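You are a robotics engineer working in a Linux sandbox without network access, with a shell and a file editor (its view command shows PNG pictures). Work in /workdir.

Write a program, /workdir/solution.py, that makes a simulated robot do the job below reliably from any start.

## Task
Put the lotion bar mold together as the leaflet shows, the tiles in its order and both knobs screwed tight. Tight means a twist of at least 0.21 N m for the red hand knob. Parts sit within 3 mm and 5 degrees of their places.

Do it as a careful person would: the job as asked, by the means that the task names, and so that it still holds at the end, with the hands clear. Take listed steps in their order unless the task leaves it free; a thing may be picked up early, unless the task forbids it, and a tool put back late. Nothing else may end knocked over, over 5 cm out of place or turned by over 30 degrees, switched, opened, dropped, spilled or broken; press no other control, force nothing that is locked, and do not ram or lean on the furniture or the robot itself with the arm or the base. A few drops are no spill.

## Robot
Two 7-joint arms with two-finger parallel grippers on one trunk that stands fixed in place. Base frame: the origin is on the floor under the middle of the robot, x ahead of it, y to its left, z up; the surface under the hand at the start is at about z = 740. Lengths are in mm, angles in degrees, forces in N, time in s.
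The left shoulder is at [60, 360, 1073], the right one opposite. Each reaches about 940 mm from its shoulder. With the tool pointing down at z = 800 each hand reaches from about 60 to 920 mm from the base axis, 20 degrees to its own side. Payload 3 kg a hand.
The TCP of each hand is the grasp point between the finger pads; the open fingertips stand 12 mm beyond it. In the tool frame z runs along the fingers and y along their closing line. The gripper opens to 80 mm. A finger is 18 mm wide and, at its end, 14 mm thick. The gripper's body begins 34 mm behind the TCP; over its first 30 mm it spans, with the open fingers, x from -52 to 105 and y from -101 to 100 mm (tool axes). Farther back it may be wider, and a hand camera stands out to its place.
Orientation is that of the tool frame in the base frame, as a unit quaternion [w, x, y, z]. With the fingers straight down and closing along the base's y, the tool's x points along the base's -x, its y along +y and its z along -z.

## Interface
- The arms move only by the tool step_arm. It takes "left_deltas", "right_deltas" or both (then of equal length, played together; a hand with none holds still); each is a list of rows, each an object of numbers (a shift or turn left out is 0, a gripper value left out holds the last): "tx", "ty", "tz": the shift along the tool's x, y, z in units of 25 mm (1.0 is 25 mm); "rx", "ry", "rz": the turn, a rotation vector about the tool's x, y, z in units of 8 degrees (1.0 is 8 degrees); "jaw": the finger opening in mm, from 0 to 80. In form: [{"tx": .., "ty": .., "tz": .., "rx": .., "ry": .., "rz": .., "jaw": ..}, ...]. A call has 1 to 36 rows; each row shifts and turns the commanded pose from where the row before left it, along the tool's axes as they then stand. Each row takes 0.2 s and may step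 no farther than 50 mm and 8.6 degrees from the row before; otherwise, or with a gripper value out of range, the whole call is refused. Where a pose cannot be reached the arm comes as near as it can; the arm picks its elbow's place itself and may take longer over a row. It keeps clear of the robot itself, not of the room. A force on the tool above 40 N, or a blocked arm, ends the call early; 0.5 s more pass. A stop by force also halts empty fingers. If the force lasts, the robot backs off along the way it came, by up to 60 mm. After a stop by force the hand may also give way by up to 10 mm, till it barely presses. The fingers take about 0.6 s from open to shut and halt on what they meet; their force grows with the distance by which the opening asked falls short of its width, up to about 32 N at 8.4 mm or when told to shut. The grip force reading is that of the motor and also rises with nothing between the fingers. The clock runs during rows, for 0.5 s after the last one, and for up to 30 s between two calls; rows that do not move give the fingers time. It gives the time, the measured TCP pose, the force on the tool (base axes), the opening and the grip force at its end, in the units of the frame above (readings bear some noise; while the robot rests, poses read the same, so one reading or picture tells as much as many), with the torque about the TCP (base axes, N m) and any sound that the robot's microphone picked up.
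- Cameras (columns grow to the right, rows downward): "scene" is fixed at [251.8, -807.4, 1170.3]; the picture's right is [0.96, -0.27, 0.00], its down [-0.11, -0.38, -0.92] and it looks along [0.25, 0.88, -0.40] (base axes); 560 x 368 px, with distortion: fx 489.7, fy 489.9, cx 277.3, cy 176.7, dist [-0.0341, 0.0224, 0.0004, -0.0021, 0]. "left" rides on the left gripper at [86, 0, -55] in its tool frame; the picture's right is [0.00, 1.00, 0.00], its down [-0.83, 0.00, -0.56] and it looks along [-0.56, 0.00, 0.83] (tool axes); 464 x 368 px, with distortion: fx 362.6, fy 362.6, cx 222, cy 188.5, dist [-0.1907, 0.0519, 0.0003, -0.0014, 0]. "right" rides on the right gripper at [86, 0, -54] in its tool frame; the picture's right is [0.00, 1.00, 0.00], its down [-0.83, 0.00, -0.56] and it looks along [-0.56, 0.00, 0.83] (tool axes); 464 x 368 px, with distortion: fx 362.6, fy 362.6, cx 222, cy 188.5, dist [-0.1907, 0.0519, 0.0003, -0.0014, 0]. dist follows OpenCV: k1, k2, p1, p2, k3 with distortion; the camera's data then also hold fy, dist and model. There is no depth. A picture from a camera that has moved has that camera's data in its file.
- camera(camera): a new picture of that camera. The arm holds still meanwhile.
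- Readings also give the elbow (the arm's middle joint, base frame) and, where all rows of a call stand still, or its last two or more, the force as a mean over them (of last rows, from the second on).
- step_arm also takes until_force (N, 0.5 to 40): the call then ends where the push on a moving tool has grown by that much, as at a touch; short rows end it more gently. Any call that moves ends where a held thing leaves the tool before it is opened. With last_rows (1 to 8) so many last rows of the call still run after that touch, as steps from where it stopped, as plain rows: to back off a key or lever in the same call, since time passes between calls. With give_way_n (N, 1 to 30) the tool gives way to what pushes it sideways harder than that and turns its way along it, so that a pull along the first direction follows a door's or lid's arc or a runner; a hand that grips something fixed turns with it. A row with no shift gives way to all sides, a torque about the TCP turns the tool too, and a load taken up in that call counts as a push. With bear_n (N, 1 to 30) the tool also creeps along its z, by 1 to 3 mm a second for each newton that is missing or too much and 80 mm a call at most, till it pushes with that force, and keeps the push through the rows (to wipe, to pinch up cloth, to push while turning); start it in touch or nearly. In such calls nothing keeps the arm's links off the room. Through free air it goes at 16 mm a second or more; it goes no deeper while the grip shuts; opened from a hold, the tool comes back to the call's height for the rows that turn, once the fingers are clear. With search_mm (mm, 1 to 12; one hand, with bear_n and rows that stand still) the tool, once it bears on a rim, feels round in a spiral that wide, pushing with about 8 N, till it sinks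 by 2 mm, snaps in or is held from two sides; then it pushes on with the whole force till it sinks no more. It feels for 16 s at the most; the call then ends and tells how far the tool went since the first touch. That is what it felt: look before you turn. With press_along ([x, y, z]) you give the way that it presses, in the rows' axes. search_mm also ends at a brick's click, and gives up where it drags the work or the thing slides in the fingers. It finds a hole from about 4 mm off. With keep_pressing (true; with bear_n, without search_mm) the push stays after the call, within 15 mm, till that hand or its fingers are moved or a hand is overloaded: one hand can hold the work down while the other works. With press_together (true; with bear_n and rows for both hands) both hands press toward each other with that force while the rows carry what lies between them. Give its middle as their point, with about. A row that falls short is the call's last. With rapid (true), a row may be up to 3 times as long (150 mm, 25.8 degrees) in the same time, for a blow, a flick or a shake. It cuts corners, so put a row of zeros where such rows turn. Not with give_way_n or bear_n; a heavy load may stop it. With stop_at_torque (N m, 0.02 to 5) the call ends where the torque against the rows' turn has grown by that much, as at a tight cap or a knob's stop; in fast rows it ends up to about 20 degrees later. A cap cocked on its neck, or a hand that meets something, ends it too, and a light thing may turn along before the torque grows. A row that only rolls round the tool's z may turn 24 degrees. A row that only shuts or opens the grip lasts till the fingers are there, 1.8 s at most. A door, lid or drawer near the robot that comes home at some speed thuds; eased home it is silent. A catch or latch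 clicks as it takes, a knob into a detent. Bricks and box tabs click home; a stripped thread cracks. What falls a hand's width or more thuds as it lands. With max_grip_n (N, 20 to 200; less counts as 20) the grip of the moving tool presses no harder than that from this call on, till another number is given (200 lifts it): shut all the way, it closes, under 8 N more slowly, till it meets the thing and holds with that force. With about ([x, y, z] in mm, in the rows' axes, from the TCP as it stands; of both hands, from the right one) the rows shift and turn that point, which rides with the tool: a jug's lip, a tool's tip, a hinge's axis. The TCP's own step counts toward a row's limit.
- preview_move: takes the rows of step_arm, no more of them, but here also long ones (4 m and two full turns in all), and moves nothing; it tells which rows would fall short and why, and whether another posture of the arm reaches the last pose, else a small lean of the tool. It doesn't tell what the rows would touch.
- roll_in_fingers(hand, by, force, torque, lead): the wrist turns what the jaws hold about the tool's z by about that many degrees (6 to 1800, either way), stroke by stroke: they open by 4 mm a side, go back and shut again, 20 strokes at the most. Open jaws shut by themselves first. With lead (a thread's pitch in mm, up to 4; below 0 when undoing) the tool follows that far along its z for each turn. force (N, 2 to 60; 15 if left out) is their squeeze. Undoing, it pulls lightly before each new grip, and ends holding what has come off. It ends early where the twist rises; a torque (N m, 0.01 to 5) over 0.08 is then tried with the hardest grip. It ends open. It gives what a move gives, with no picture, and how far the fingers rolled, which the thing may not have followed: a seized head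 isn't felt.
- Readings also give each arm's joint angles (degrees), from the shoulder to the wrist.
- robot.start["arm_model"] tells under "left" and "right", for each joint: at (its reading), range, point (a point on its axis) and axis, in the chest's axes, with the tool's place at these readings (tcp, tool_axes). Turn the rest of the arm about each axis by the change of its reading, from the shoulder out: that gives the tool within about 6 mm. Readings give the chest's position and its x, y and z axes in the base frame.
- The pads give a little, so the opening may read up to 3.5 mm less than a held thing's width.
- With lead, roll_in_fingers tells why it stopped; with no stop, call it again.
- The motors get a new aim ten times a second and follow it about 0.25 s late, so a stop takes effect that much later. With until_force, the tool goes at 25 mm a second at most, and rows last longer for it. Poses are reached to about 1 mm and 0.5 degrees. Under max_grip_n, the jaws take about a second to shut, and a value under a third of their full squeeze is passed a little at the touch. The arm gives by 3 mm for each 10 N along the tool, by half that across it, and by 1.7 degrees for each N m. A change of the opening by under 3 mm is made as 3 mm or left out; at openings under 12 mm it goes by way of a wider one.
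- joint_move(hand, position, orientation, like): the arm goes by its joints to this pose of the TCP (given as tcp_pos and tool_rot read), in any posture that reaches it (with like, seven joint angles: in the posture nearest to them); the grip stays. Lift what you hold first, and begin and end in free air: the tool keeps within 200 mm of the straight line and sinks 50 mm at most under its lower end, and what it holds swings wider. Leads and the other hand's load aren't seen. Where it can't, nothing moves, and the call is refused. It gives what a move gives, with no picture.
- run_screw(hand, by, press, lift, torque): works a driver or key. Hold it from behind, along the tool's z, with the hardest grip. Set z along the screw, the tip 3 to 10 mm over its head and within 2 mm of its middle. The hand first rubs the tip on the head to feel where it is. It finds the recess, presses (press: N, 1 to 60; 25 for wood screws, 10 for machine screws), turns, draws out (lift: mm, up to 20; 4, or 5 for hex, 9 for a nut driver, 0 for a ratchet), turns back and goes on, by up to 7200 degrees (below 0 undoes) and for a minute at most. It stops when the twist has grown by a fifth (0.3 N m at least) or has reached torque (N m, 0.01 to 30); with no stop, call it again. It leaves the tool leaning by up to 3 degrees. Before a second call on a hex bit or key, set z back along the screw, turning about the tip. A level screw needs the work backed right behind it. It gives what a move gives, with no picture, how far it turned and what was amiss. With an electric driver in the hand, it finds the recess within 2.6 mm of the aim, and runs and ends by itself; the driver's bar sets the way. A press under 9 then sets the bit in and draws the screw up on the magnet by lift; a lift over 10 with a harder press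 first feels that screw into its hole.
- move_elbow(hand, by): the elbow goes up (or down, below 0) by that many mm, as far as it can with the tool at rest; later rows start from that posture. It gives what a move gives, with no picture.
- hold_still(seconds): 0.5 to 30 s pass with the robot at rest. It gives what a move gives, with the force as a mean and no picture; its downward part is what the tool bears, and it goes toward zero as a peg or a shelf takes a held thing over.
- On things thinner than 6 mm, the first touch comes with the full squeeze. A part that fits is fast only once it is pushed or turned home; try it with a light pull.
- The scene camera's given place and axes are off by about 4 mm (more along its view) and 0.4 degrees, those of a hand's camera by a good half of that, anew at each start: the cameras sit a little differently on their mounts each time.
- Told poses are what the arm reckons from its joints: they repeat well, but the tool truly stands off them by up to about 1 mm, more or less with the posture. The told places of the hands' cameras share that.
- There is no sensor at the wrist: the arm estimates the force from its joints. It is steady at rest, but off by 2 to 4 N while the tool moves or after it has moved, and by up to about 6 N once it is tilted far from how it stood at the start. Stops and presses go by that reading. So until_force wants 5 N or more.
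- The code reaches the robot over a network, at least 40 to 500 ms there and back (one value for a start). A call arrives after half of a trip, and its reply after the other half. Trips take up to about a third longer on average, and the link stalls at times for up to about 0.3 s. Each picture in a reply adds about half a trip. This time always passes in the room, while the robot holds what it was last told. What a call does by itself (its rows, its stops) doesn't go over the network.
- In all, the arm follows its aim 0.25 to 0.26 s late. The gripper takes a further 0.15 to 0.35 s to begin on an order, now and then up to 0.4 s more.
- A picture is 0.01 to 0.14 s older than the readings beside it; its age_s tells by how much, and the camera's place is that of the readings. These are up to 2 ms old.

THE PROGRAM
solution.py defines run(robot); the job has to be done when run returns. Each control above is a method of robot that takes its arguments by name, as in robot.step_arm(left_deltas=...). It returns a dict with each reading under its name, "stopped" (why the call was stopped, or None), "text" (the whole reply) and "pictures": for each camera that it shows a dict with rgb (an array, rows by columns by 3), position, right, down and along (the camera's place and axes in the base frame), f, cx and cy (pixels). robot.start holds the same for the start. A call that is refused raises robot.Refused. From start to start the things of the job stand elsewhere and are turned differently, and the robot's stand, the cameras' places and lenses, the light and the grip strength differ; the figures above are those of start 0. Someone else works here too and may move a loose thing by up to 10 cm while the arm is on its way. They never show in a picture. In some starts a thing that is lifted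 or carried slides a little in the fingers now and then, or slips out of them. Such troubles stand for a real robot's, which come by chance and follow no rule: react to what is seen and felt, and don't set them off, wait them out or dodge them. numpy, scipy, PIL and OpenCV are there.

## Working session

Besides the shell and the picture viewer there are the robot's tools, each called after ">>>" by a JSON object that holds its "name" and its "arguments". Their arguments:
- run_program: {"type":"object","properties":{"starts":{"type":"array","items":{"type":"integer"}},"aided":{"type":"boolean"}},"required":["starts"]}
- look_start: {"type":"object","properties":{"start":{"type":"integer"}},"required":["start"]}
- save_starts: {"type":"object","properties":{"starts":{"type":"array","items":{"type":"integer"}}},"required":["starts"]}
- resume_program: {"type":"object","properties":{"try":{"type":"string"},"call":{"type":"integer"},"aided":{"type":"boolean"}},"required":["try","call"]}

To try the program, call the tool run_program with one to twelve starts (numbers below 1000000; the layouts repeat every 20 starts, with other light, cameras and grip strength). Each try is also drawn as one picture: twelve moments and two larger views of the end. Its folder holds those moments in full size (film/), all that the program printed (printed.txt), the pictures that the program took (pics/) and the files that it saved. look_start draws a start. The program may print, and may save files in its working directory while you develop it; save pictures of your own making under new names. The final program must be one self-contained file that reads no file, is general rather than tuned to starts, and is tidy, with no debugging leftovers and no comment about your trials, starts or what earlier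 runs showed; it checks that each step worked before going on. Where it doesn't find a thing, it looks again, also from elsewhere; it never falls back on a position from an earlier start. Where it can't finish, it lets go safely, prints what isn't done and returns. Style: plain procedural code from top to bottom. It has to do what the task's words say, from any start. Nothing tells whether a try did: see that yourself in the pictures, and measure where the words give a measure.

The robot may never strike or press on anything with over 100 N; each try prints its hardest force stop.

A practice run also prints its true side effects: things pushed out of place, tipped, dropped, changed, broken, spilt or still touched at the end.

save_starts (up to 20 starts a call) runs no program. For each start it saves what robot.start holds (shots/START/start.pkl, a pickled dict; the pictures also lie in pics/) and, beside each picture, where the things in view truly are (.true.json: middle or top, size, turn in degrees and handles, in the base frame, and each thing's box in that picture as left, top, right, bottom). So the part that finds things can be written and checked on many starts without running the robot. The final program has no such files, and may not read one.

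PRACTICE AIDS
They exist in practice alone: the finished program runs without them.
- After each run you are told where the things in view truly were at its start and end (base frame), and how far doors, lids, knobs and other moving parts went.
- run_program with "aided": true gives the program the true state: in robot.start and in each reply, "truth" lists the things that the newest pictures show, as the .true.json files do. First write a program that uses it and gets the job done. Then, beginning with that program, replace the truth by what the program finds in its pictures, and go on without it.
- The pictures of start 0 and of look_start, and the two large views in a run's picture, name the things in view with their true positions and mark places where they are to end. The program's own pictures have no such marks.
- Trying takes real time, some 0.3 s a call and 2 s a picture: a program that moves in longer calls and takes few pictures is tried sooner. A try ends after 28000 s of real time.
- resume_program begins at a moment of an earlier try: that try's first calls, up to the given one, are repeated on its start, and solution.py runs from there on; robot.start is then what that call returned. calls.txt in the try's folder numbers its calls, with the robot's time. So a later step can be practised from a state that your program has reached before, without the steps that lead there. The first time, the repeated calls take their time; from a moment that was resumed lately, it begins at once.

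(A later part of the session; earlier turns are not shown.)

```bash
cd /workdir && cat src/a_geom.py src/b_models.py
```

```text
"""Puts the lotion bar mold together: tiles, walls, ends, dividers, clamp frame, knobs.

Lengths are in mm and angles in degrees. A pose is a 4 x 4 matrix. Every part is
found by its colour, and measured by fitting its edges to the hand cameras' pictures.
"""
import itertools

import cv2
import numpy as np
from scipy import ndimage
from scipy.spatial.transform import Rotation


# ---------------------------------------------------------------- poses

def shift(x=0.0, y=0.0, z=0.0):
    pose = np.eye(4)
    pose[:3, 3] = x, y, z
    return pose


def turn(x=0.0, y=0.0, z=0.0):
    """The pose that turns by this rotation vector."""
    pose = np.eye(4)
    pose[:3, :3] = Rotation.from_rotvec([x, y, z], degrees=True).as_matrix()
    return pose


def inverse(pose):
    back = np.eye(4)
    back[:3, :3] = pose[:3, :3].T
    back[:3, 3] = -pose[:3, :3].T @ pose[:3, 3]
    return back


def apply(pose, points):
    return np.asarray(points, float) @ pose[:3, :3].T + pose[:3, 3]


def rotation_vector(pose):
    return Rotation.from_matrix(pose[:3, :3]).as_rotvec(degrees=True)


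def difference(pose, other):
    """Shift and turn that lead from other to pose, in base axes."""
    return np.r_[pose[:3, 3] - other[:3, 3], rotation_vector(pose @ inverse(other))]


def nudged(pose, step):
    """The pose shifted and turned about its own origin, in base axes."""
    moved = turn(*step[3:]) @ pose
    moved[:3, 3] = pose[:3, 3] + step[:3]
    return moved


def heading(pose):
    return np.degrees(np.arctan2(pose[1, 0], pose[0, 0]))


def lean(pose):
    return np.degrees(np.arccos(np.clip(pose[2, 2], -1, 1)))


def wrapped(angle, period=360.0):
    return (angle + period / 2) % period - period / 2


def flat_pose(x, y, z, yaw):
    return shift(x, y, z) @ turn(z=yaw)


def length(vector):
    return float(np.linalg.norm(vector))


# ---------------------------------------------------------------- the parts' shapes
# A shape holds points on its edges, the edges' directions, and boxes that fill it.
# Its origin is the middle of its underside, its x runs along its length.

BASE_TOP = 20.0
STUD_AT, STUD_TOP = 133.0, 79.0
PITCH = 40.0
WALL_AT, WALL_FOOT, WALL_HEIGHT = 32.0, 14.0, 44.0
END_AT = 102.0
PLATE_HEIGHT = 38.0
MOLD_TOP = BASE_TOP + PLATE_HEIGHT
FRAME_THICK = 8.0
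TILE_THICK = 12.0
FINGERTIP = 12.0


def line(start, end, spacing=2.0, facing=(0, 0, 0), also=(0, 0, 0), margin=1.0):
    """Points on a straight edge; it counts only when seen from the sides facing and also."""
    start, end = np.array(start, float), np.array(end, float)
    size = length(end - start)
    along = (end - start) / size
    count = max(1, int(round((size - 2 * margin) / spacing)))
    steps = margin + (np.arange(count) + 0.5) * (size - 2 * margin) / count
    return np.c_[start + steps[:, None] * along, np.tile(np.r_[along, facing, also], (count, 1))]


def outline(corners, spacing=2.0):
    return [line(a, b, spacing) for a, b in zip(corners, corners[1:] + corners[:1])]


def rectangle(x0, x1, y0, y1, z, spacing=2.0):
    return outline([(x0, y0, z), (x1, y0, z), (x1, y1, z), (x0, y1, z)], spacing)


def bevelled(x0, x1, y0, y1, z, bevel, spacing=2.0):
    """The outline of a top with bevelled edges: a bevel's foot where it is seen, else its head."""
    edges = []
    for inset, height, side in ((0, z - bevel, 1), (bevel, z, -1)):
        a, b, c, d = x0 + inset, x1 - inset, y0 + inset, y1 - inset
        edges += [line((a, y, height), (b, y, height), spacing, (0, side * s, side)) for y, s in ((c, -1), (d, 1))]
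        edges += [line((x, c, height), (x, d, height), spacing / 2, (side * s, 0, side)) for x, s in ((a, -1), (b, 1))]
    return edges


def uprights(x0, x1, y0, y1, z0, z1, spacing=2.0):
    return [line((x, y, z0), (x, y, z1), spacing) for x in (x0, x1) for y in (y0, y1)]


def circle(x, y, z, radius, count):
    a = np.arange(count) * 2 * np.pi / count
    return [np.c_[x + radius * np.cos(a), y + radius * np.sin(a), z + 0 * a, -np.sin(a), np.cos(a), 0 * a]]


def lattice(boxes, inset):
    """Points about 4 mm apart, fewer in large boxes, that fill the boxes up to inset from their faces."""
    points = [np.zeros((0, 3))]
    for box in boxes:
        axes = [np.linspace(low + inset, high - inset, int(min(60, 2 + (high - low) // 4.5))) for low, high in box]
        points.append(np.stack(np.meshgrid(*axes), -1).reshape(-1, 3))
    return np.vstack(points)


def shape(edges, boxes):
    samples = np.vstack([np.zeros((0, 12))] + [np.pad(edge, ((0, 0), (0, 12 - edge.shape[1]))) for edge in edges])
    return {"points": samples[:, :3], "along": samples[:, 3:6], "facing": samples[:, 6:9], "also": samples[:, 9:],
            "boxes": np.array(boxes, float).reshape(-1, 3, 2)}


def base_shape():
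    edges = rectangle(-150.1, 150.1, -50.1, 50.1, BASE_TOP, 3) + [line((-100, -43, BASE_TOP), (100, -43, BASE_TOP), 3)]
    for i in range(-2, 3):
        edges += bevelled(i * PITCH - 7.1, i * PITCH + 7.1, -18.1, 18.1, BASE_TOP + 5, 2.0)
    studs = [(x - 4, x + 4, -4, 4, BASE_TOP, STUD_TOP) for x in (-STUD_AT, STUD_AT)]
    return shape(edges, [(-150, 150, -50, 50, 0, BASE_TOP)] + studs)


def tile_shape():
    """A tile's edges are rounded, so they count only where they make its outline."""
    half, middle, edges = np.array([27, 17, TILE_THICK / 2]) - 0.2, np.array([0, 0, TILE_THICK / 2]), []
    for (first, second, along), a, b in itertools.product(itertools.permutations(np.eye(3)), (-1, 1), (-1, 1)):
        centre = middle + half * (a * first + b * second)
        edges.append(line(centre - half * along, centre + half * along, 2.0, a * first, -b * second))
    return shape(edges, [np.c_[middle - half, middle + half].ravel()])


def wall_shape():
    ends = [-118, -106.3, -97.7, -62.3, -57.7, -22.3, -17.7]
    ends += [-x for x in reversed(ends)]
    top = WALL_HEIGHT - 1
    edges, boxes = rectangle(-118, 118, -4, 4, 0, 5), [(-118, 118, -4, 4, 0, 25)]
    for x0, x1 in zip(ends[::2], ends[1::2]):
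        edges += bevelled(x0, x1, -4, 4, WALL_HEIGHT, 1.0, 2.5) + uprights(x0, x1, -4, 4, 25, top, 3)
        boxes.append((x0, x1, -4, 4, 25, top))
    return shape(edges + uprights(-118, 118, -4, 4, 0, 25), boxes)


def plate_shape(thickness):
    """Seen end on, only the short edges tell where a plate is along its length, so they get many points."""
    half = thickness / 2
    edges = [line((-46, y, PLATE_HEIGHT), (46, y, PLATE_HEIGHT), 3) for y in (-half, half)]
    edges += [line((x, -half, z), (x, half, z), thickness / 30, margin=0.7) for x in (-46, 46) for z in (0.2, PLATE_HEIGHT)]
    edges += uprights(-46, 46, -half, half, 1, PLATE_HEIGHT, 3)
    boxes = [(-46, 46, -half, half, 21, PLATE_HEIGHT)]
    for x0, x1 in ((-46, -36.5), (-27.5, 27.5), (36.5, 46)):
        edges += [line((x0, y, 0.5), (x1, y, 0.5)) for y in (-half, half)]
        boxes.append((x0, x1, -half, half, 0.5, 21))
    for x0, x1 in ((-36.5, -27.5), (27.5, 36.5)):
        edges += uprights(x0, x1, -half, half, 2, 21)
        edges += [line((x0, y, 21), (x1, y, 21)) for y in (-half, half)]
    return shape(edges, boxes)


def frame_shape():
    edges = rectangle(-148, 148, -39, 39, FRAME_THICK, 3) + rectangle(-148, 148, -39, 39, 0, 3)
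    edges += rectangle(-100, 100, -27, 27, FRAME_THICK, 3) + rectangle(-100, 100, -27, 27, 0, 3)
    for x in (-STUD_AT, STUD_AT):
        edges += circle(x, 0, FRAME_THICK, 4.5, 20)
    boxes = [(-148, -100, -39, 39), (100, 148, -39, 39), (-100, 100, -39, -27), (-100, 100, 27, 39)]
    return shape(edges, [box + (0, FRAME_THICK) for box in boxes])


def knob_shape():
    a = np.arange(60) * np.pi / 30
    radius, growth = 15 + np.cos(6 * a), -6 * np.sin(6 * a)
    out, onward = np.c_[np.cos(a), np.sin(a), 0 * a], np.c_[-np.sin(a), np.cos(a), 0 * a]
    along = (radius[:, None] * onward + growth[:, None] * out) / np.hypot(radius, growth)[:, None]
    up = np.array([0, 0, 1.0])
    rim = radius[:, None] * out
    edges = [np.c_[rim + 17.3 * up, along, out + 0.3 * up], np.c_[0.89 * rim + 19 * up, along, -out - up],
             np.c_[rim + 7 * up, along, out - 0.4 * up],
             np.c_[9 * out, onward, out - up][::2], np.c_[4.4 * out, onward, 0 * out - up][::3]]
    head = [(-x, x, -y, y, 7.5, 17) for x, y in ((13.5, 4), (9.8, 9.8), (4, 13.2))]
    return shape(edges, head + [(-6, 6, -6, 6, 0.5, 7.5)])


def joined(pairs):
    """One shape out of (shape, pose) pairs whose poses turn by right angles only."""
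    edges = [np.hstack([apply(pose, form["points"])] + [form[key] @ pose[:3, :3].T for key in ("along", "facing", "also")])
             for form, pose in pairs]
    return shape(edges, [np.sort(apply(pose, box.T).T) for form, pose in pairs for box in form["boxes"]])


def finger_shape(opening):
    """Both fingers in the tool frame."""
    half = opening / 2
    boxes = []
    for side in (-1, 1):
        boxes.append((-10, 10, *sorted((side * (half + 1.4), side * (half + 16))), -9, 12.5))
        boxes.append((-12, 12, *sorted((side * (half + 4), side * (half + 28))), -34, -3))
    return shape([], boxes)


def finger_marks(opening):
    """Edges on the fingers' sides that face the camera, in the tool frame."""
    marks = (((9.15, -6), (9.1, 8)), ((14.15, -6), (14.05, 8)), ((0, 8.5), (13, 8.5)), ((0, -6.5), (9, -6.5)),
             ((7.6, -7), (0.3, -14.4)))
    return shape([line((9, side * (opening / 2 + y0), z0), (9, side * (opening / 2 + y1), z1), 0.6)
                  for side in (-1, 1) for (y0, z0), (y1, z1) in marks], [])


SHAPES = {"base": base_shape(), "tile": tile_shape(), "wall": wall_shape(), "end": plate_shape(8.0),
          "divider": plate_shape(4.0), "frame": frame_shape(), "knob": knob_shape(),
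          "board": shape([], [(-330, 330, -161, 161, -10, 0)]), "leaflet": shape([], [(-220, 220, 0, 315, -120, 0)]),
          "frame stand": shape([], [(x - 6, x + 6, -46, 46, -12, 0) for x in (-80, 80)]),
          "wall stand": shape([], [(x - 14, x + 14, -13, 13, 0, 10) for x in (-75, 75)]),
          "end stand": shape([], [(-22, 22, -13, 13, 0, 10)]), "divider stand": shape([], [(-22, 22, -11, 11, 0, 10)])}
for form in SHAPES.values():
    form["inner"] = lattice(form["boxes"], 1.5)
```

```bash
cd /workdir && cat src/c_fit.py src/d_find.py
```

```text
# ---------------------------------------------------------------- pictures and edge fitting

MOUNT = shift(85.7, 0, -54.6) @ turn(y=-34.26) @ turn(z=90)


def make_view(picture, opening, mount, gain=1.0):
    """A hand camera's picture with the poses of the tool and the camera."""
    told = np.eye(4)
    told[:3, :3] = Rotation.from_matrix(np.c_[picture["right"], picture["down"], picture["along"]]).as_matrix()
    told[:3, 3] = picture["position"]
    tool = told @ inverse(MOUNT)
    rgb = np.asarray(picture["rgb"], np.float32)
    smooth = cv2.GaussianBlur(rgb, (0, 0), 0.7)
    hsv = cv2.cvtColor(smooth * np.float32(gain) / 255, cv2.COLOR_RGB2HSV)
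    return {"picture": picture, "rgb": rgb, "smooth": smooth, "hsv": hsv, "tool": tool, "camera": tool @ mount,
            "opening": opening, "focal": np.array([picture["f"], picture["fy"]]),
            "centre": np.array([picture["cx"], picture["cy"]]), "dist": np.array(picture["dist"], float)}


def project(view, points):
    """Pixels of points; those that are out of sight come to lie far outside the picture."""
    local = apply(inverse(view["camera"]), points)
    depth = np.maximum(local[..., 2], 1e-3)
    x, y = np.clip(local[..., 0] / depth, -1.5, 1.5), np.clip(local[..., 1] / depth, -1.5, 1.5)
    k1, k2, p1, p2, k3 = view["dist"]
    r2 = x * x + y * y
    radial = 1 + r2 * (k1 + r2 * (k2 + r2 * k3))
    bent = np.stack([x * radial + 2 * p1 * x * y + p2 * (r2 + 2 * x * x),
                     y * radial + p1 * (r2 + 2 * y * y) + 2 * p2 * x * y], -1)
    bent[local[..., 2] < 5] = 9
    return bent * view["focal"] + view["centre"]


def on_level(view, pixels, z):
    """Where the sight lines of pixels meet the level z."""
    matrix = np.array([[view["focal"][0], 0, view["centre"][0]], [0, view["focal"][1], view["centre"][1]], [0, 0, 1]])
    plain = cv2.undistortPoints(np.asarray(pixels, float).reshape(-1, 1, 2), matrix, view["dist"]).reshape(-1, 2)
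    rays = np.c_[plain, np.ones(len(plain))] @ view["camera"][:3, :3].T
    eye = view["camera"][:3, 3]
    return eye + rays * ((z - eye[2]) / rays[:, 2:])


def in_picture(view, pixels, margin):
    height, width = view["rgb"].shape[:2]
    return ((pixels >= margin) & (pixels <= [width - 1 - margin, height - 1 - margin])).all(-1)


def sample(image, pixels):
    """The image's values at an array of rows by columns of pixels."""
    pixels = pixels.astype(np.float32)
    return cv2.remap(image, pixels[..., 0], pixels[..., 1], cv2.INTER_LINEAR, borderMode=cv2.BORDER_REPLICATE)


def hidden(view, points, form, pose, grow):
    """Which points the shape at this pose hides from the camera."""
    back = inverse(pose)
    start = apply(back, points)
    way = apply(back, view["camera"][:3, 3]) - start
    way[np.abs(way) < 1e-9] = 1e-9
    covered = np.zeros(len(start), bool)
    for box in form["boxes"]:
        a, b = (box[:, 0] - grow - start) / way, (box[:, 1] + grow - start) / way
        enter, leave = np.minimum(a, b).max(1), np.maximum(a, b).min(1)
        covered |= (enter < leave) & (leave > 0) & (enter < 1)
    return covered


def in_sight(view, points, others, margin=3):
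    """Which points lie in the picture, clear of the fingers and of the other (shape, pose) pairs."""
    clear = in_picture(view, project(view, points), margin)
    for form, pose in [(finger_shape(view["opening"]), view["tool"]), *others]:
        clear[clear] = ~hidden(view, points[clear], form, pose, 0.9)
    return clear


def edge_probes(view, form, pose, others, reach):
    """Edge points in sight, how the pixel across the edge changes with them, and the contrast across."""
    points = apply(pose, form["points"])
    keep = in_sight(view, points, others, 4)
    keep[keep] = ~hidden(view, points[keep], form, pose, -0.05)
    sight = apply(inverse(pose), view["camera"][:3, 3]) - form["points"]
    keep &= ((form["facing"] * sight).sum(1) >= 0) & ((form["also"] * sight).sum(1) >= 0)
    points, along = points[keep], form["along"][keep] @ pose[:3, :3].T
    pixels = project(view, points)
    slope = np.stack([(project(view, points + 0.1 * axis) - pixels) / 0.1 for axis in np.eye(3)], -1)
    tangent = np.einsum("nij,nj->ni", slope, along)
    size = np.linalg.norm(tangent, axis=1)
    tangent /= np.maximum(size, 1e-9)[:, None]
    normal = tangent[:, ::-1] * [1, -1]
    offsets = np.arange(-reach - 0.5, reach + 0.6, 0.5)
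    probes = {"points": points, "pixels": pixels, "slope": np.einsum("ni,nij->nj", normal, slope), "offsets": offsets[1:-1],
              "contrast": np.zeros((len(points), len(offsets) - 2))}
    if len(points):
        across = pixels[:, None] + offsets[:, None] * normal[:, None]
        colours = sum(sample(view["smooth"], across + t * tangent[:, None]) for t in (-1.2, 0, 1.2)) / 3
        change = colours[:, 2:] - colours[:, :-2]
        grey = change.mean(-1)
        tint = np.linalg.norm(change - grey[..., None], axis=-1)
        probes["contrast"] = np.hypot(grey, 1.5 * tint) / (colours[:, 1:-1].mean(-1) + 40)
        probes["contrast"] *= (size > 0.25 * np.linalg.norm(slope[:, 0], axis=1))[:, None]
    return probes


def nearest_edges(probes, spread):
    """For each probe the offset in pixels of the edge that it sees best, and a weight."""
    contrast, offsets = probes["contrast"], probes["offsets"]
    middle = contrast[:, 1:-1]
    peak = (middle >= contrast[:, :-2]) & (middle > contrast[:, 2:]) & (middle > 0.015)
    score = peak * np.sqrt(middle) * np.exp(-0.5 * (offsets[1:-1] / spread) ** 2)
    best, rows = score.argmax(1), np.arange(len(contrast))
    before, at, after = contrast[rows, best], contrast[rows, best + 1], contrast[rows, best + 2]
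    fine = np.clip(0.5 * (before - after) / np.minimum(before - 2 * at + after, -1e-9), -1, 1)
    return offsets[best + 1] + 0.5 * fine, peak[rows, best] * at ** 2 / (at ** 2 + 0.04 ** 2)


def pose_slopes(probes, frame):
    """Pixels across each edge for a mm of shift along, and a degree of turn about, the frame's axes."""
    turning = np.radians(np.cross(probes["points"] - frame[:3, 3], probes["slope"]))
    return np.c_[probes["slope"] @ frame[:3, :3], turning @ frame[:3, :3]]


def best_step(views, form, pose, frame, others, search):
    """The step, of those up to search along the frame's axes, that lays most edges on edges."""
    slopes = np.abs(np.vstack([pose_slopes(edge_probes(view, form, pose, others, 1), frame) for view in views]))
    if len(slopes) < 10:
        return np.zeros(6)
    sway = np.percentile(slopes, 95, axis=0) * search
    counts = np.ceil(sway / 1.5)
    while np.prod(2 * counts + 1) > 12000:
        counts[counts.argmax()] -= 1
    steps = np.array(list(itertools.product(*[np.linspace(-s, s, 2 * int(n) + 1) * (n > 0)
                                               for s, n in zip(search, counts)])))
    coarseness = max(1.0, (sway / np.maximum(counts, 1)).max())
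    reach = int(min(60, (slopes @ search).max())) + 2
    score = np.zeros(len(steps))
    for view in views:
        probes = edge_probes(view, form, pose, others, reach)
        value = ndimage.gaussian_filter1d(probes["contrast"] / (probes["contrast"] + 0.08), coarseness, axis=1)
        for row, slope in zip(value, pose_slopes(probes, frame)):
            score += np.interp(steps @ slope, probes["offsets"], row)
    return steps[score.argmax()]


def stepped(pose, step):
    return pose @ shift(*step[:3]) @ turn(*step[3:])


def fit(views, form, guess, others, search, freedom, pivot=np.eye(4)):
    """The pose near guess at which the shape's edges lie on the pictures' edges, and the share that do.

    search and freedom are three shifts and three turns along the axes of pivot, a pose on the
    shape: how far to look, and how far the pose is likely to be from the guess.
    """
    frame, back, stiffness = guess @ pivot, inverse(pivot), 1 / np.array(freedom, float) ** 2
    if search is not None:
        frame = stepped(frame, best_step(views, form, guess, frame, others, np.array(search, float)))
    for spread in (3.0, 2.2, 1.6, 1.2, 1.0, 1.0):
        local = inverse(guess @ pivot) @ frame
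        matrix, pull = np.diag(stiffness), -stiffness * np.r_[local[:3, 3], rotation_vector(local)]
        hits = []
        for view in views:
            probes = edge_probes(view, form, frame @ back, others, int(2 * spread) + 1)
            offset, weight = nearest_edges(probes, spread)
            hits += list((np.abs(offset) < 1.0) & (weight > 0.3))
            weight = 0.1 * weight / (1 + (2 * offset / spread) ** 2) ** 2
            slopes = pose_slopes(probes, frame)
            matrix = matrix + slopes.T @ (slopes * weight[:, None])
            pull = pull + slopes.T @ (weight * offset)
        if len(hits) < 12:
            return guess, 0.0
        frame = stepped(frame, np.linalg.solve(matrix, pull))
    return frame @ back, float(np.mean(hits))


def camera_mount(views):
    """Where the camera truly sits on the hand, from pictures of its own open fingers."""
    alone = [dict(view, tool=shift(z=-1000), camera=MOUNT) for view in views]
    seen, share = fit(alone, finger_marks(views[0]["opening"]), np.eye(4), (), search=(8, 8, 8, 0, 0, 0),
                      freedom=(9, 9, 9, 0.33, 0.33, 0.33))
    return inverse(seen) @ MOUNT if share > 0.5 else None


# ---------------------------------------------------------------- finding things by their colours

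TABLE = 740.0
BOARD_TOP = TABLE + 10
CELL = 2.0
FIELD = np.stack(np.meshgrid(np.arange(260, 940, CELL), np.arange(-540, 720, CELL), indexing="ij"), -1)

# hue, its tolerance, least and most saturation
COLOURS = {"yellow": (51, 14, 0.45, 1), "orange": (20, 8, 0.53, 1), "pink": (330, 19, 0.17, 0.55),
           "purple": (266, 24, 0.22, 1), "green": (131, 28, 0.22, 1), "red": (1, 11, 0.3, 1),
           "teal": (184, 16, 0.25, 1), "blue": (212, 11, 0.22, 0.7), "wood": (31, 10, 0.18, 0.6),
           "pale": (0, 180, 0, 0.21), "dark": (0, 180, 0, 0.25)}
TILE_COLOURS = ("yellow", "orange", "pink", "purple", "green")
ROW_LEVEL, ROW_PITCH = TABLE + 42, 25.0
RESTS = {"base": [(shift(), (300, 100), 20)], "frame": [(shift(z=8), (296, 78), 16)], "wall": [(shift(), (236, 8), 44)],
         "end": [(shift(), (92, 8), 38)], "divider": [(shift(), (92, 4), 38)], "tile": [(shift(z=-5), (54, 34), 7)],
         "knob": [(shift(z=-5), (26, 26), 10)]}


def white_balance(views):
    """Gains that turn the pictures' nearly grey pixels grey and even out their brightness."""
    pixels = np.vstack([view["smooth"][::4, ::4].reshape(-1, 3) for view in views])
    brightness = np.median(pixels.max(1)) / 150
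    pixels = pixels[(pixels.min(1) > 60) & (pixels.max(1) < 245)]
    gain = np.ones(3)
    for limit in (0.2, 0.12, 0.08):
        balanced = pixels * gain
        grey = pixels[np.ptp(balanced, axis=1) < limit * balanced.max(1)]
        if len(grey) > 100:
            gain = np.median(grey.mean(1, keepdims=True) / grey, axis=0)
    return gain / brightness


def colour_map(view, colour):
    """How well each pixel goes with a colour, from 0 to 1."""
    hue, saturation, value = np.moveaxis(view["hsv"], -1, 0)
    middle, tolerance, least, most = COLOURS[colour]
    inside = (np.abs(wrapped(hue - middle)) <= tolerance) & (saturation >= least) & (saturation <= most)
    return np.float32(inside * {"pale": value, "dark": np.clip(2.8 - 5 * value, 0, 1)}.get(colour, 1))


def overhead(views, colour, z, others):
    """A map of the field at the level z: how well each cell goes with a colour."""
    points = np.dstack([FIELD, np.full(FIELD.shape[:2], z)])
    total, weight = np.zeros((2, *FIELD.shape[:2]), np.float32)
    for view in views:
        eye = view["camera"][:3, 3]
        below = eye + (points[::3, ::3] - eye) * (eye[2] - TABLE) / (eye[2] - z)
        seen = in_sight(view, below.reshape(-1, 3), others).reshape(below.shape[:2])
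        seen = ndimage.binary_erosion(seen).repeat(3, 0).repeat(3, 1)[:len(points), :points.shape[1]]
        nearness = seen * (300 / np.linalg.norm(points - eye, axis=-1)) ** 4
        total += nearness * sample(colour_map(view, colour), project(view, points))
        weight += nearness
    return total / np.maximum(weight, 1e-6)


def rectangles(picture, size, window, count):
    """The best places (score, x, y, yaw) of a rectangle, less its window, that stands out in a map."""
    inner, hole = (tuple(int(side / CELL) // 2 * 2 + 1 for side in sides) for sides in (size, window))
    outer = (inner[0] + 6, inner[1] + 6)
    rows, columns = np.nonzero(picture > 0.1)
    if not len(rows):
        return []
    middle = np.array([rows.min() + rows.max(), columns.min() + columns.max()]) / 2
    half = int(np.hypot(np.ptp(rows), np.ptp(columns)) / 2) + 8
    reach, places = np.array(outer) * 2 // 3, []
    for yaw in np.arange(0, 180, np.clip(400 / size[0], 2, 10)):
        axes = turn(z=yaw)[:2, :2]
        warp = np.c_[axes, middle - axes @ [half, half]]
        turned = cv2.warpAffine(picture, warp[::-1], (2 * half, 2 * half), flags=cv2.INTER_LINEAR | cv2.WARP_INVERSE_MAP)
        whole, face, gap = (cv2.boxFilter(turned, -1, sides, normalize=False) for sides in (outer, inner, hole))
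        area = float(np.prod(inner) - np.prod(hole))
        score = (face - gap) / area - (whole - face + gap) / float(np.prod(outer) - area)
        for _ in range(count):
            _, best, _, peak = cv2.minMaxLoc(score)
            places.append((best, *(FIELD[0, 0] + CELL * (warp @ (*peak, 1))), yaw))
            cv2.rectangle(score, peak - reach, peak + reach, 0, -1)
    kept = []
    for place in sorted(places, reverse=True):
        offsets = [turn(z=-other[3])[:2, :2] @ np.subtract(place[1:3], other[1:3]) for other in kept]
        if place[0] > 0.08 and all((np.abs(offset) > np.add(size, 16) / 2).any() for offset in offsets):
            kept.append(place)
    return kept[:count]


def colour_share(views, kind, colour, pose, others):
    """The share of a part's body that shows its colour, where it is in sight."""
    points = apply(pose, SHAPES[kind]["inner"][::1 + len(SHAPES[kind]["inner"]) // 400])
    shown = [sample(colour_map(view, colour), project(view, points)[None])[0][in_sight(view, points, others)] > 0
             for view in views]
    shown = np.concatenate(shown)
    return shown.mean() if len(shown) > 10 else 0.0


def find_board(views):
    blue = ndimage.binary_opening(overhead(views, "blue", BOARD_TOP, ()) > 0.5, iterations=2)
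    labels, count = ndimage.label(ndimage.binary_dilation(blue, iterations=8))
    if count == 0:
        return None
    largest = labels == 1 + np.bincount(labels.ravel())[1:].argmax()
    (x, y), (first, second), yaw = cv2.minAreaRect(np.float32(FIELD[blue & largest]))
    return flat_pose(x, y, BOARD_TOP, yaw + 90 * (second > first))


def read_leaflet(views):
    """The leaflet's pose, and the tiles' colours from left to right in its picture from above."""
    for view in views:
        spots = []
        for colour in TILE_COLOURS:
            _, _, stats, centres = cv2.connectedComponentsWithStats(np.uint8(colour_map(view, colour)))
            large = 1 + np.argsort(-stats[1:, cv2.CC_STAT_AREA])[:5]
            spots.append([(*on_level(view, centres[i], ROW_LEVEL)[0], colour) for i in large
                          if stats[i, cv2.CC_STAT_AREA] > 60 and in_picture(view, centres[i], 22)])
        for row in itertools.product(*spots):
            row = sorted(row, key=lambda spot: -spot[1])
            places = np.array([spot[:3] for spot in row])
            step = (places[4] - places[0]) / 4
            if abs(length(step) - ROW_PITCH) < 3 and np.abs(np.diff(places, axis=0) - step).max() < 4:
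                pose = flat_pose(*places.mean(0), np.degrees(np.arctan2(step[1], step[0])))
                return pose @ turn(x=60) @ shift(-102, -49, 0), [spot[3] for spot in row]
    return None, None


def find_parts(views, kind, colour, count, others):
    """The poses of up to count parts of a kind, the likeliest first."""
    found = []
    for rest, size, top in RESTS[kind]:
        picture = overhead(views, colour, BOARD_TOP + top, others)
        for score, x, y, yaw in rectangles(picture, size, (200, 54) if kind == "frame" else (0, 0), count + 3):
            pose, share = fit(views, SHAPES[kind], flat_pose(x, y, BOARD_TOP, yaw) @ rest, others,
                              search=(6, 6, 12, 0, 0, 0), freedom=(5, 5, 5, 1, 1, 3))
            if kind in ("tile", "knob"):
                likely = score > 0.55 or (score > 0.35 and share > 0.55)
            else:
                likely = share > 0.48
            if likely and colour_share(views, kind, colour, pose, others) > 0.6:
                found.append((score * share, pose))
    return [pose for _, pose in sorted(found, key=lambda pair: -pair[0])[:count]]
```

```bash
cd /workdir && cat src/e_arm.py src/f_room.py src/g_grip.py
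```

```text
# ---------------------------------------------------------------- moving an arm
# An arm's poses are kept as its camera reckons them; "aim" is the pose last commanded.

DOWN = turn(y=180)
SIDE = {"left": 1, "right": -1}
OPEN = 80.0


def tool_pose(x, y, z, yaw=0.0, tilt=0.0):
    """Fingers down. At yaw 0 the camera is on the robot's side; tilt raises it."""
    return flat_pose(x, y, z, yaw) @ turn(y=tilt) @ DOWN


def take_reading(arm, reply):
    hand = arm["hand"]
    w, x, y, z = reply[hand + "_tool_rot"]
    arm["pose"] = shift(*(reply[hand + "_tcp_pos"] + arm["offset"]))
    arm["pose"][:3, :3] = Rotation.from_quat([x, y, z, w]).as_matrix()
    arm["opening"], arm["force"] = reply[hand + "_width"], np.array(reply[hand + "_ft_force"])
    arm["stopped"] = reply["stopped"]


def new_arm(robot, hand):
    told = make_view(robot.start["pictures"][hand], OPEN, MOUNT)["tool"][:3, 3]
    arm = {"robot": robot, "hand": hand, "offset": told - robot.start[hand + "_tcp_pos"], "mount": MOUNT,
           "gain": 1.0, "load": None, "held": None}
    take_reading(arm, robot.start)
    arm["aim"] = arm["pose"]
    return arm


def between(start, goal, pace):
    """Poses from start to goal, at most pace mm and 8 degrees apart."""
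    step = difference(goal, start)
    count = max(1, int(np.ceil(max(length(step[:3]) / pace, length(step[3:]) / 8))))
    return [nudged(start, step * (i + 1) / count) for i in range(count)]


def rows_through(poses):
    rows = []
    for here, there in zip(poses, poses[1:]):
        local = inverse(here) @ there
        values = np.r_[local[:3, 3] / 25, rotation_vector(local) / 8]
        rows.append(dict(zip(("tx", "ty", "tz", "rx", "ry", "rz"), values.tolist())))
    return rows


def move(arm, *path, jaw=None, pace=40.0, rest=1, **options):
    """Moves through the poses, then rests for some rows. Tells whether the tool got there."""
    poses = [arm["aim"]]
    for goal in path:
        if not np.allclose(goal, poses[-1]):
            poses += between(poses[-1], goal, pace)
    rows = rows_through(poses) + [{} for _ in range(max(rest, len(poses) == 1))]
    if jaw is not None:
        rows[0]["jaw"] = float(jaw)
    for first in range(0, len(rows), 36):
        take_reading(arm, arm["robot"].step_arm(**{arm["hand"] + "_deltas": rows[first:first + 36]}, **options))
        miss = difference(arm["pose"], poses[min(first + 36, len(poses) - 1)])
        if arm["stopped"] or length(miss[:3]) > 6 or length(miss[3:]) > 3:
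            arm["aim"] = arm["pose"]
            return False
    arm["aim"] = nudged(poses[-1], 0.5 * miss)
    return True


def look(arm):
    picture = arm["robot"].camera(camera=arm["hand"])["pictures"][arm["hand"]]
    return make_view(picture, arm["opening"], arm["mount"], arm["gain"])


# ---------------------------------------------------------------- reach and room for the hand

FLOOR = TABLE + 72
REACH = 700.0


def skin(box, spacing):
    """Points on the faces of a box."""
    axes = [np.linspace(low, high, 2 + int((high - low) // spacing)) for low, high in np.reshape(box, (3, 2))]
    points = np.stack(np.meshgrid(*axes), -1).reshape(-1, 3)
    return points[((points == points.min(0)) | (points == points.max(0))).any(1)]


FINGER = np.vstack([skin((-9, 9, 0, 14.5, -6, FINGERTIP), 3)]
                   + [skin((-10, 10, 6, 16 + 0.66 * (-6 - z), z, z + 1), 4) for z in (-10, -14, -18, -22, -28)])
PALM = np.vstack([skin((-22, 22, -101, 101, -70, -34), 7), skin((-53, -22, -40, 40, -70, -44), 7),
                  skin((22, 112, -25, 25, -70, -50), 7), skin((-60, 112, -101, 101, -130, -70), 20),
                  skin((-60, 60, -60, 60, -260, -130), 20)])


def hand_points(opening):
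    finger = FINGER + (0, opening / 2, 0)
    return np.vstack([finger, finger * (1, -1, 1), PALM])


def room(points, others):
    """The least distance, up to 30 mm, from points to the table and the other (shape, pose) pairs."""
    least = min(30.0, points[:, 2].min() - TABLE)
    for form, pose in others:
        local, boxes = apply(inverse(pose), points), form["boxes"]
        near = local[((local > boxes[:, :, 0].min(0) - 30) & (local < boxes[:, :, 1].max(0) + 30)).all(1), None]
        if len(near):
            out = np.maximum(boxes[:, :, 0] - near, near - boxes[:, :, 1])
            least = min(least, (np.linalg.norm(np.maximum(out, 0), axis=2) + np.minimum(out.max(2), 0)).min())
    return least


def bearing(hand, tool):
    """The direction from the shoulder in which the wrist is at the middle of its range."""
    return np.degrees(np.arctan2(tool[1, 3] - 360 * SIDE[hand], tool[0, 3] - 60)) - 45 * SIDE[hand]


def wrist_turn(hand, tool):
    """How far the wrist is turned from the middle of its range."""
    return wrapped(np.degrees(np.arctan2(-tool[0, 1], tool[1, 1])) - bearing(hand, tool))


def strain(hand, tool):
    """0 for a pose well within the arm's reach, 1 at its limit."""
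    way = tool[:3, 3] - 207 * tool[:3, 2] - (60, 360 * SIDE[hand], 1073)
    along = way @ tool[:3, 2]
    stretch = np.hypot(along, length(way - along * tool[:3, 2]) - 88)
    across = np.degrees(np.arctan2(-SIDE[hand] * way[1], way[0]))
    return max(0.0, (stretch - REACH) / 60 + 1, (abs(wrist_turn(hand, tool)) - 90) / 60, (across - 40) / 17)


def effort(hand, tool):
    """A cost for holding the tool at a pose: infinite out of reach."""
    strained = strain(hand, tool)
    return np.inf if strained > 1 else 3 * strained ** 2 + abs(wrist_turn(hand, tool)) / 90


def obstacles(things, *but):
    return [(SHAPES[thing["kind"]], thing["pose"]) for thing in things if not any(thing is one for one in but)]


def raised(pose, z):
    return shift(z=max(0.0, z - pose[2, 3])) @ pose


def route(job, arm, goal):
    """The lowest way to goal that keeps hand and load clear and the wrist within its range."""
    points = hand_points(OPEN)[::4]
    if arm["load"]:
        points = np.vstack([points, apply(arm["held"], SHAPES[arm["load"]["kind"]]["points"][::4])])
    others = obstacles(job["things"], arm["load"])
    lowest = FLOOR - min((points @ pose[2, :3]).min() for pose in (arm["aim"], goal))
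    best = (-np.inf,)
    for back, rise in itertools.product((0, 60, 120, 180), (0, 25, 50, 100)):
        first, last = raised(arm["aim"], lowest + rise), raised(goal, lowest + rise)
        yaws = [bearing(arm["hand"], pose) + wrist_turn(arm["hand"], pose) for pose in (first, last)]
        middle = nudged(first, np.r_[last[:3, 3] - first[:3, 3], 0, 0, yaws[1] - yaws[0]] / 2)
        way = [first, *([shift(-back) @ pose for pose in (first, middle, last)] if back else [middle]), last]
        space = min(room(apply(pose, points), others) for a, b in zip(way, way[1:]) for pose in between(a, b, 20))
        best = max(best, (space, way), key=lambda pair: pair[0])
        if space > 16:
            break
    return best[1] + [goal]


def park(job, arm):
    rest = tool_pose(400, 380 * SIDE[arm["hand"]], 1060)
    if length(difference(arm["pose"], rest)[:3]) > 20:
        move(arm, *route(job, arm, rest), rest=0)


def travel(job, arm, goal, **options):
    """Takes the other arm out of the way, and this one to goal."""
    for other in job["arms"]:
        if other is not arm:
            park(job, other)
    return move(arm, *route(job, arm, goal), **options)


# ---------------------------------------------------------------- choosing a grip
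# A grip is the tool's pose in the part's frame.

# the middle of a pair of faces with y across them, their distance, and half their sides
PINCHES = {"tile": [(shift(z=6) @ turn(z=90), 54, (17, 6)), (shift(z=6), 34, (27, 6))],
           "wall": [(shift(z=22), 8, (118, 22))], "end": [(shift(z=19), 8, (46, 19))],
           "divider": [(shift(z=19), 4, (46, 19))], "frame": [(shift(0, y, 4), 12, (100, 4)) for y in (-33, 33)],
           "knob": [(shift(z=12) @ turn(z=a), 32 if a % 60 else 28.5, (8, 5)) for a in range(0, 180, 30)]}
# along the tool's x, the best first: the camera has to see a tile's far edge and the end of the frame's window
OFFSETS = {"tile": (-2, 2, -6, 6, -10, 12, -16), "wall": (0,), "end": (0, -16, 16), "divider": (0, -8, 8), "frame": (36,),
           "knob": (0, -4, 4)}
PAD = np.array([(x, 0, z) for x in np.linspace(-8, 8, 5) for z in np.arange(-7.75, FINGERTIP, 0.5)])
TIP = np.array([(x, 0, FINGERTIP) for x in (-9, 9)])
PICK_GAP, RELEASE_GAP = 11.0, 6.0


def bottom(kind, pose):
    return apply(pose, SHAPES[kind]["points"])[:, 2].min()


def grips(part):
    """Grips that the part offers as it lies, each with its cost, the cheapest first."""
    kind, found = part["kind"], []
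    ground = bottom(kind, part["pose"])
    for (pinch, width, half), flip, angle in itertools.product(PINCHES[kind], (0, 180), np.arange(0, 360, 7.5)):
        square = turn(z=flip) @ turn(y=angle) @ DOWN
        tool = part["pose"] @ pinch @ square
        tilt = 180 - lean(tool)
        if abs(tool[2, 1]) > 0.5 or tilt > 58:
            continue
        for offset, back in itertools.product(OFFSETS[kind], np.arange(-3.75, half[1] + 16, 1.5)):
            local = square @ shift(offset, 0, -back)
            grip = pinch @ local
            touching = (np.abs(apply(local, PAD)[:, ::2]) < half).all(1)
            cover = touching.mean() * 360 / (4 * min(half[0], 9) * min(half[1], 10))
            if cover > 0.3 and apply(part["pose"] @ grip, TIP)[:, 2].min() > ground + 1:
                cost = 9 * (1 - cover) + abs(offset - OFFSETS[kind][0]) / 8 + tilt / 10 + 3 * (width == 32) - back / 20
                found.append({"cost": cost, "grip": grip, "width": width,
                              "square": angle == 0 and offset == 0 and width != 32})
    return sorted(found, key=lambda one: one["cost"])


def crowding(tool, opening, others):
    """A cost for the hand's nearness to other things: infinite where it would touch."""
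    space = room(apply(shift(z=2) @ tool, hand_points(min(opening, OPEN))), others)
    return np.inf if space < 0.8 else max(0.0, 4 - space) ** 2 / 2


def seat_plan(job, part, seat, limit):
    """The cheapest way, under limit, to take the part to its seat in one grip."""
    others, best = obstacles(job["things"], part), {"cost": limit}
    seats = [seat @ turn(z=a) for a in range(0, 360, 60 if part["kind"] == "knob" else 180)]
    for one in grips(part):
        if one["cost"] >= best["cost"]:
            break
        if lean(one["grip"]) < 140 or (part["kind"] == "knob" and not one["square"]):
            continue
        start, near = part["pose"] @ one["grip"], None
        for arm, turned in itertools.product(job["arms"], seats):
            end = job["base"]["pose"] @ turned @ one["grip"]
            cost = one["cost"] + effort(arm["hand"], start) + effort(arm["hand"], end) + part["trouble"][arm["hand"]]
            if cost < best["cost"] and near is None:
                near = crowding(start, one["width"] + PICK_GAP, others)
            if cost < best["cost"] and cost + near < best["cost"]:
                cost += near + crowding(end, one["width"] + RELEASE_GAP, others)
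                if cost < best["cost"]:
                    best = dict(one, cost=cost, arm=arm, part=part, seat=turned)
    return best if "arm" in best else None


def laid_down(kind, grip, tilt, level):
    """The tool's pose over the origin, at yaw 0, when the part that it holds touches the level."""
    tool = tool_pose(0, 0, 0, 0, tilt)
    return shift(z=level - bottom(kind, tool @ inverse(grip))) @ tool


def regrip_plan(job, part):
    """The cheapest way to set the part down on a free spot, upright or at least a quarter turn nearer to it."""
    kind, others, best = part["kind"], obstacles(job["things"], part), {"cost": np.inf}
    wanted = 90 if lean(part["pose"]) > 135 else 0
    for one in grips(part):
        if one["cost"] >= best["cost"]:
            break
        start, points = part["pose"] @ one["grip"], hand_points(one["width"])
        cost, arm = min(((effort(arm["hand"], start) + part["trouble"][arm["hand"]], arm) for arm in job["arms"]),
                        key=lambda pair: pair[0])
        ends = []
        for tilt in np.arange(-40, 61, 2.5):
            tool = laid_down(kind, one["grip"], tilt, 0)
            if (points @ tool[2, :3]).min() + tool[2, 3] > 2:
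                ends.append(((lean(tool @ inverse(one["grip"])) - wanted) ** 2 / (10 if wanted else 20), tilt))
        short, tilt = min(ends, default=(np.inf, 0))
        cost += one["cost"] + short
        if cost < best["cost"]:
            cost += crowding(start, one["width"] + PICK_GAP, others)
        if cost < best["cost"]:
            best = dict(one, cost=cost, arm=arm, part=part, seat=None, tilt=tilt)
    return best if "arm" in best else None


def free_spot(job, arm, tilt):
    """The tool's pose at which the load stands on the board, with room around both."""
    part, grip = arm["load"], inverse(arm["held"])
    others = obstacles([thing for thing in job["things"] if thing is not job["board"]], part)
    tool = laid_down(part["kind"], grip, tilt, BOARD_TOP)
    x, y = (tool @ arm["held"])[:2, 3]
    halo, spots = skin((-40, 40, -40, 40, BOARD_TOP + 3, BOARD_TOP + 3), 8) + (0, 0, 100), []
    for u, v in itertools.product(range(-280, 281, 20), range(-110, 111, 20)):
        place = shift(*apply(job["board"]["pose"], (u, v, 0))[:2])
        space = room(apply(place, halo), [(form, shift(z=100) @ pose) for form, pose in others])
        for yaw in range(0, 360, 30):
            goal = place @ turn(z=yaw) @ shift(-x, -y) @ tool
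            distance = length(place[:2, 3] - part["pose"][:2, 3])
            spots.append(((30 - space) / 3 + effort(arm["hand"], goal) + distance / 150, goal))
    points = hand_points(OPEN)
    spots.sort(key=lambda spot: spot[0])
    return next((goal for cost, goal in spots if cost < np.inf and room(apply(goal, points), others) > 10), None)
```

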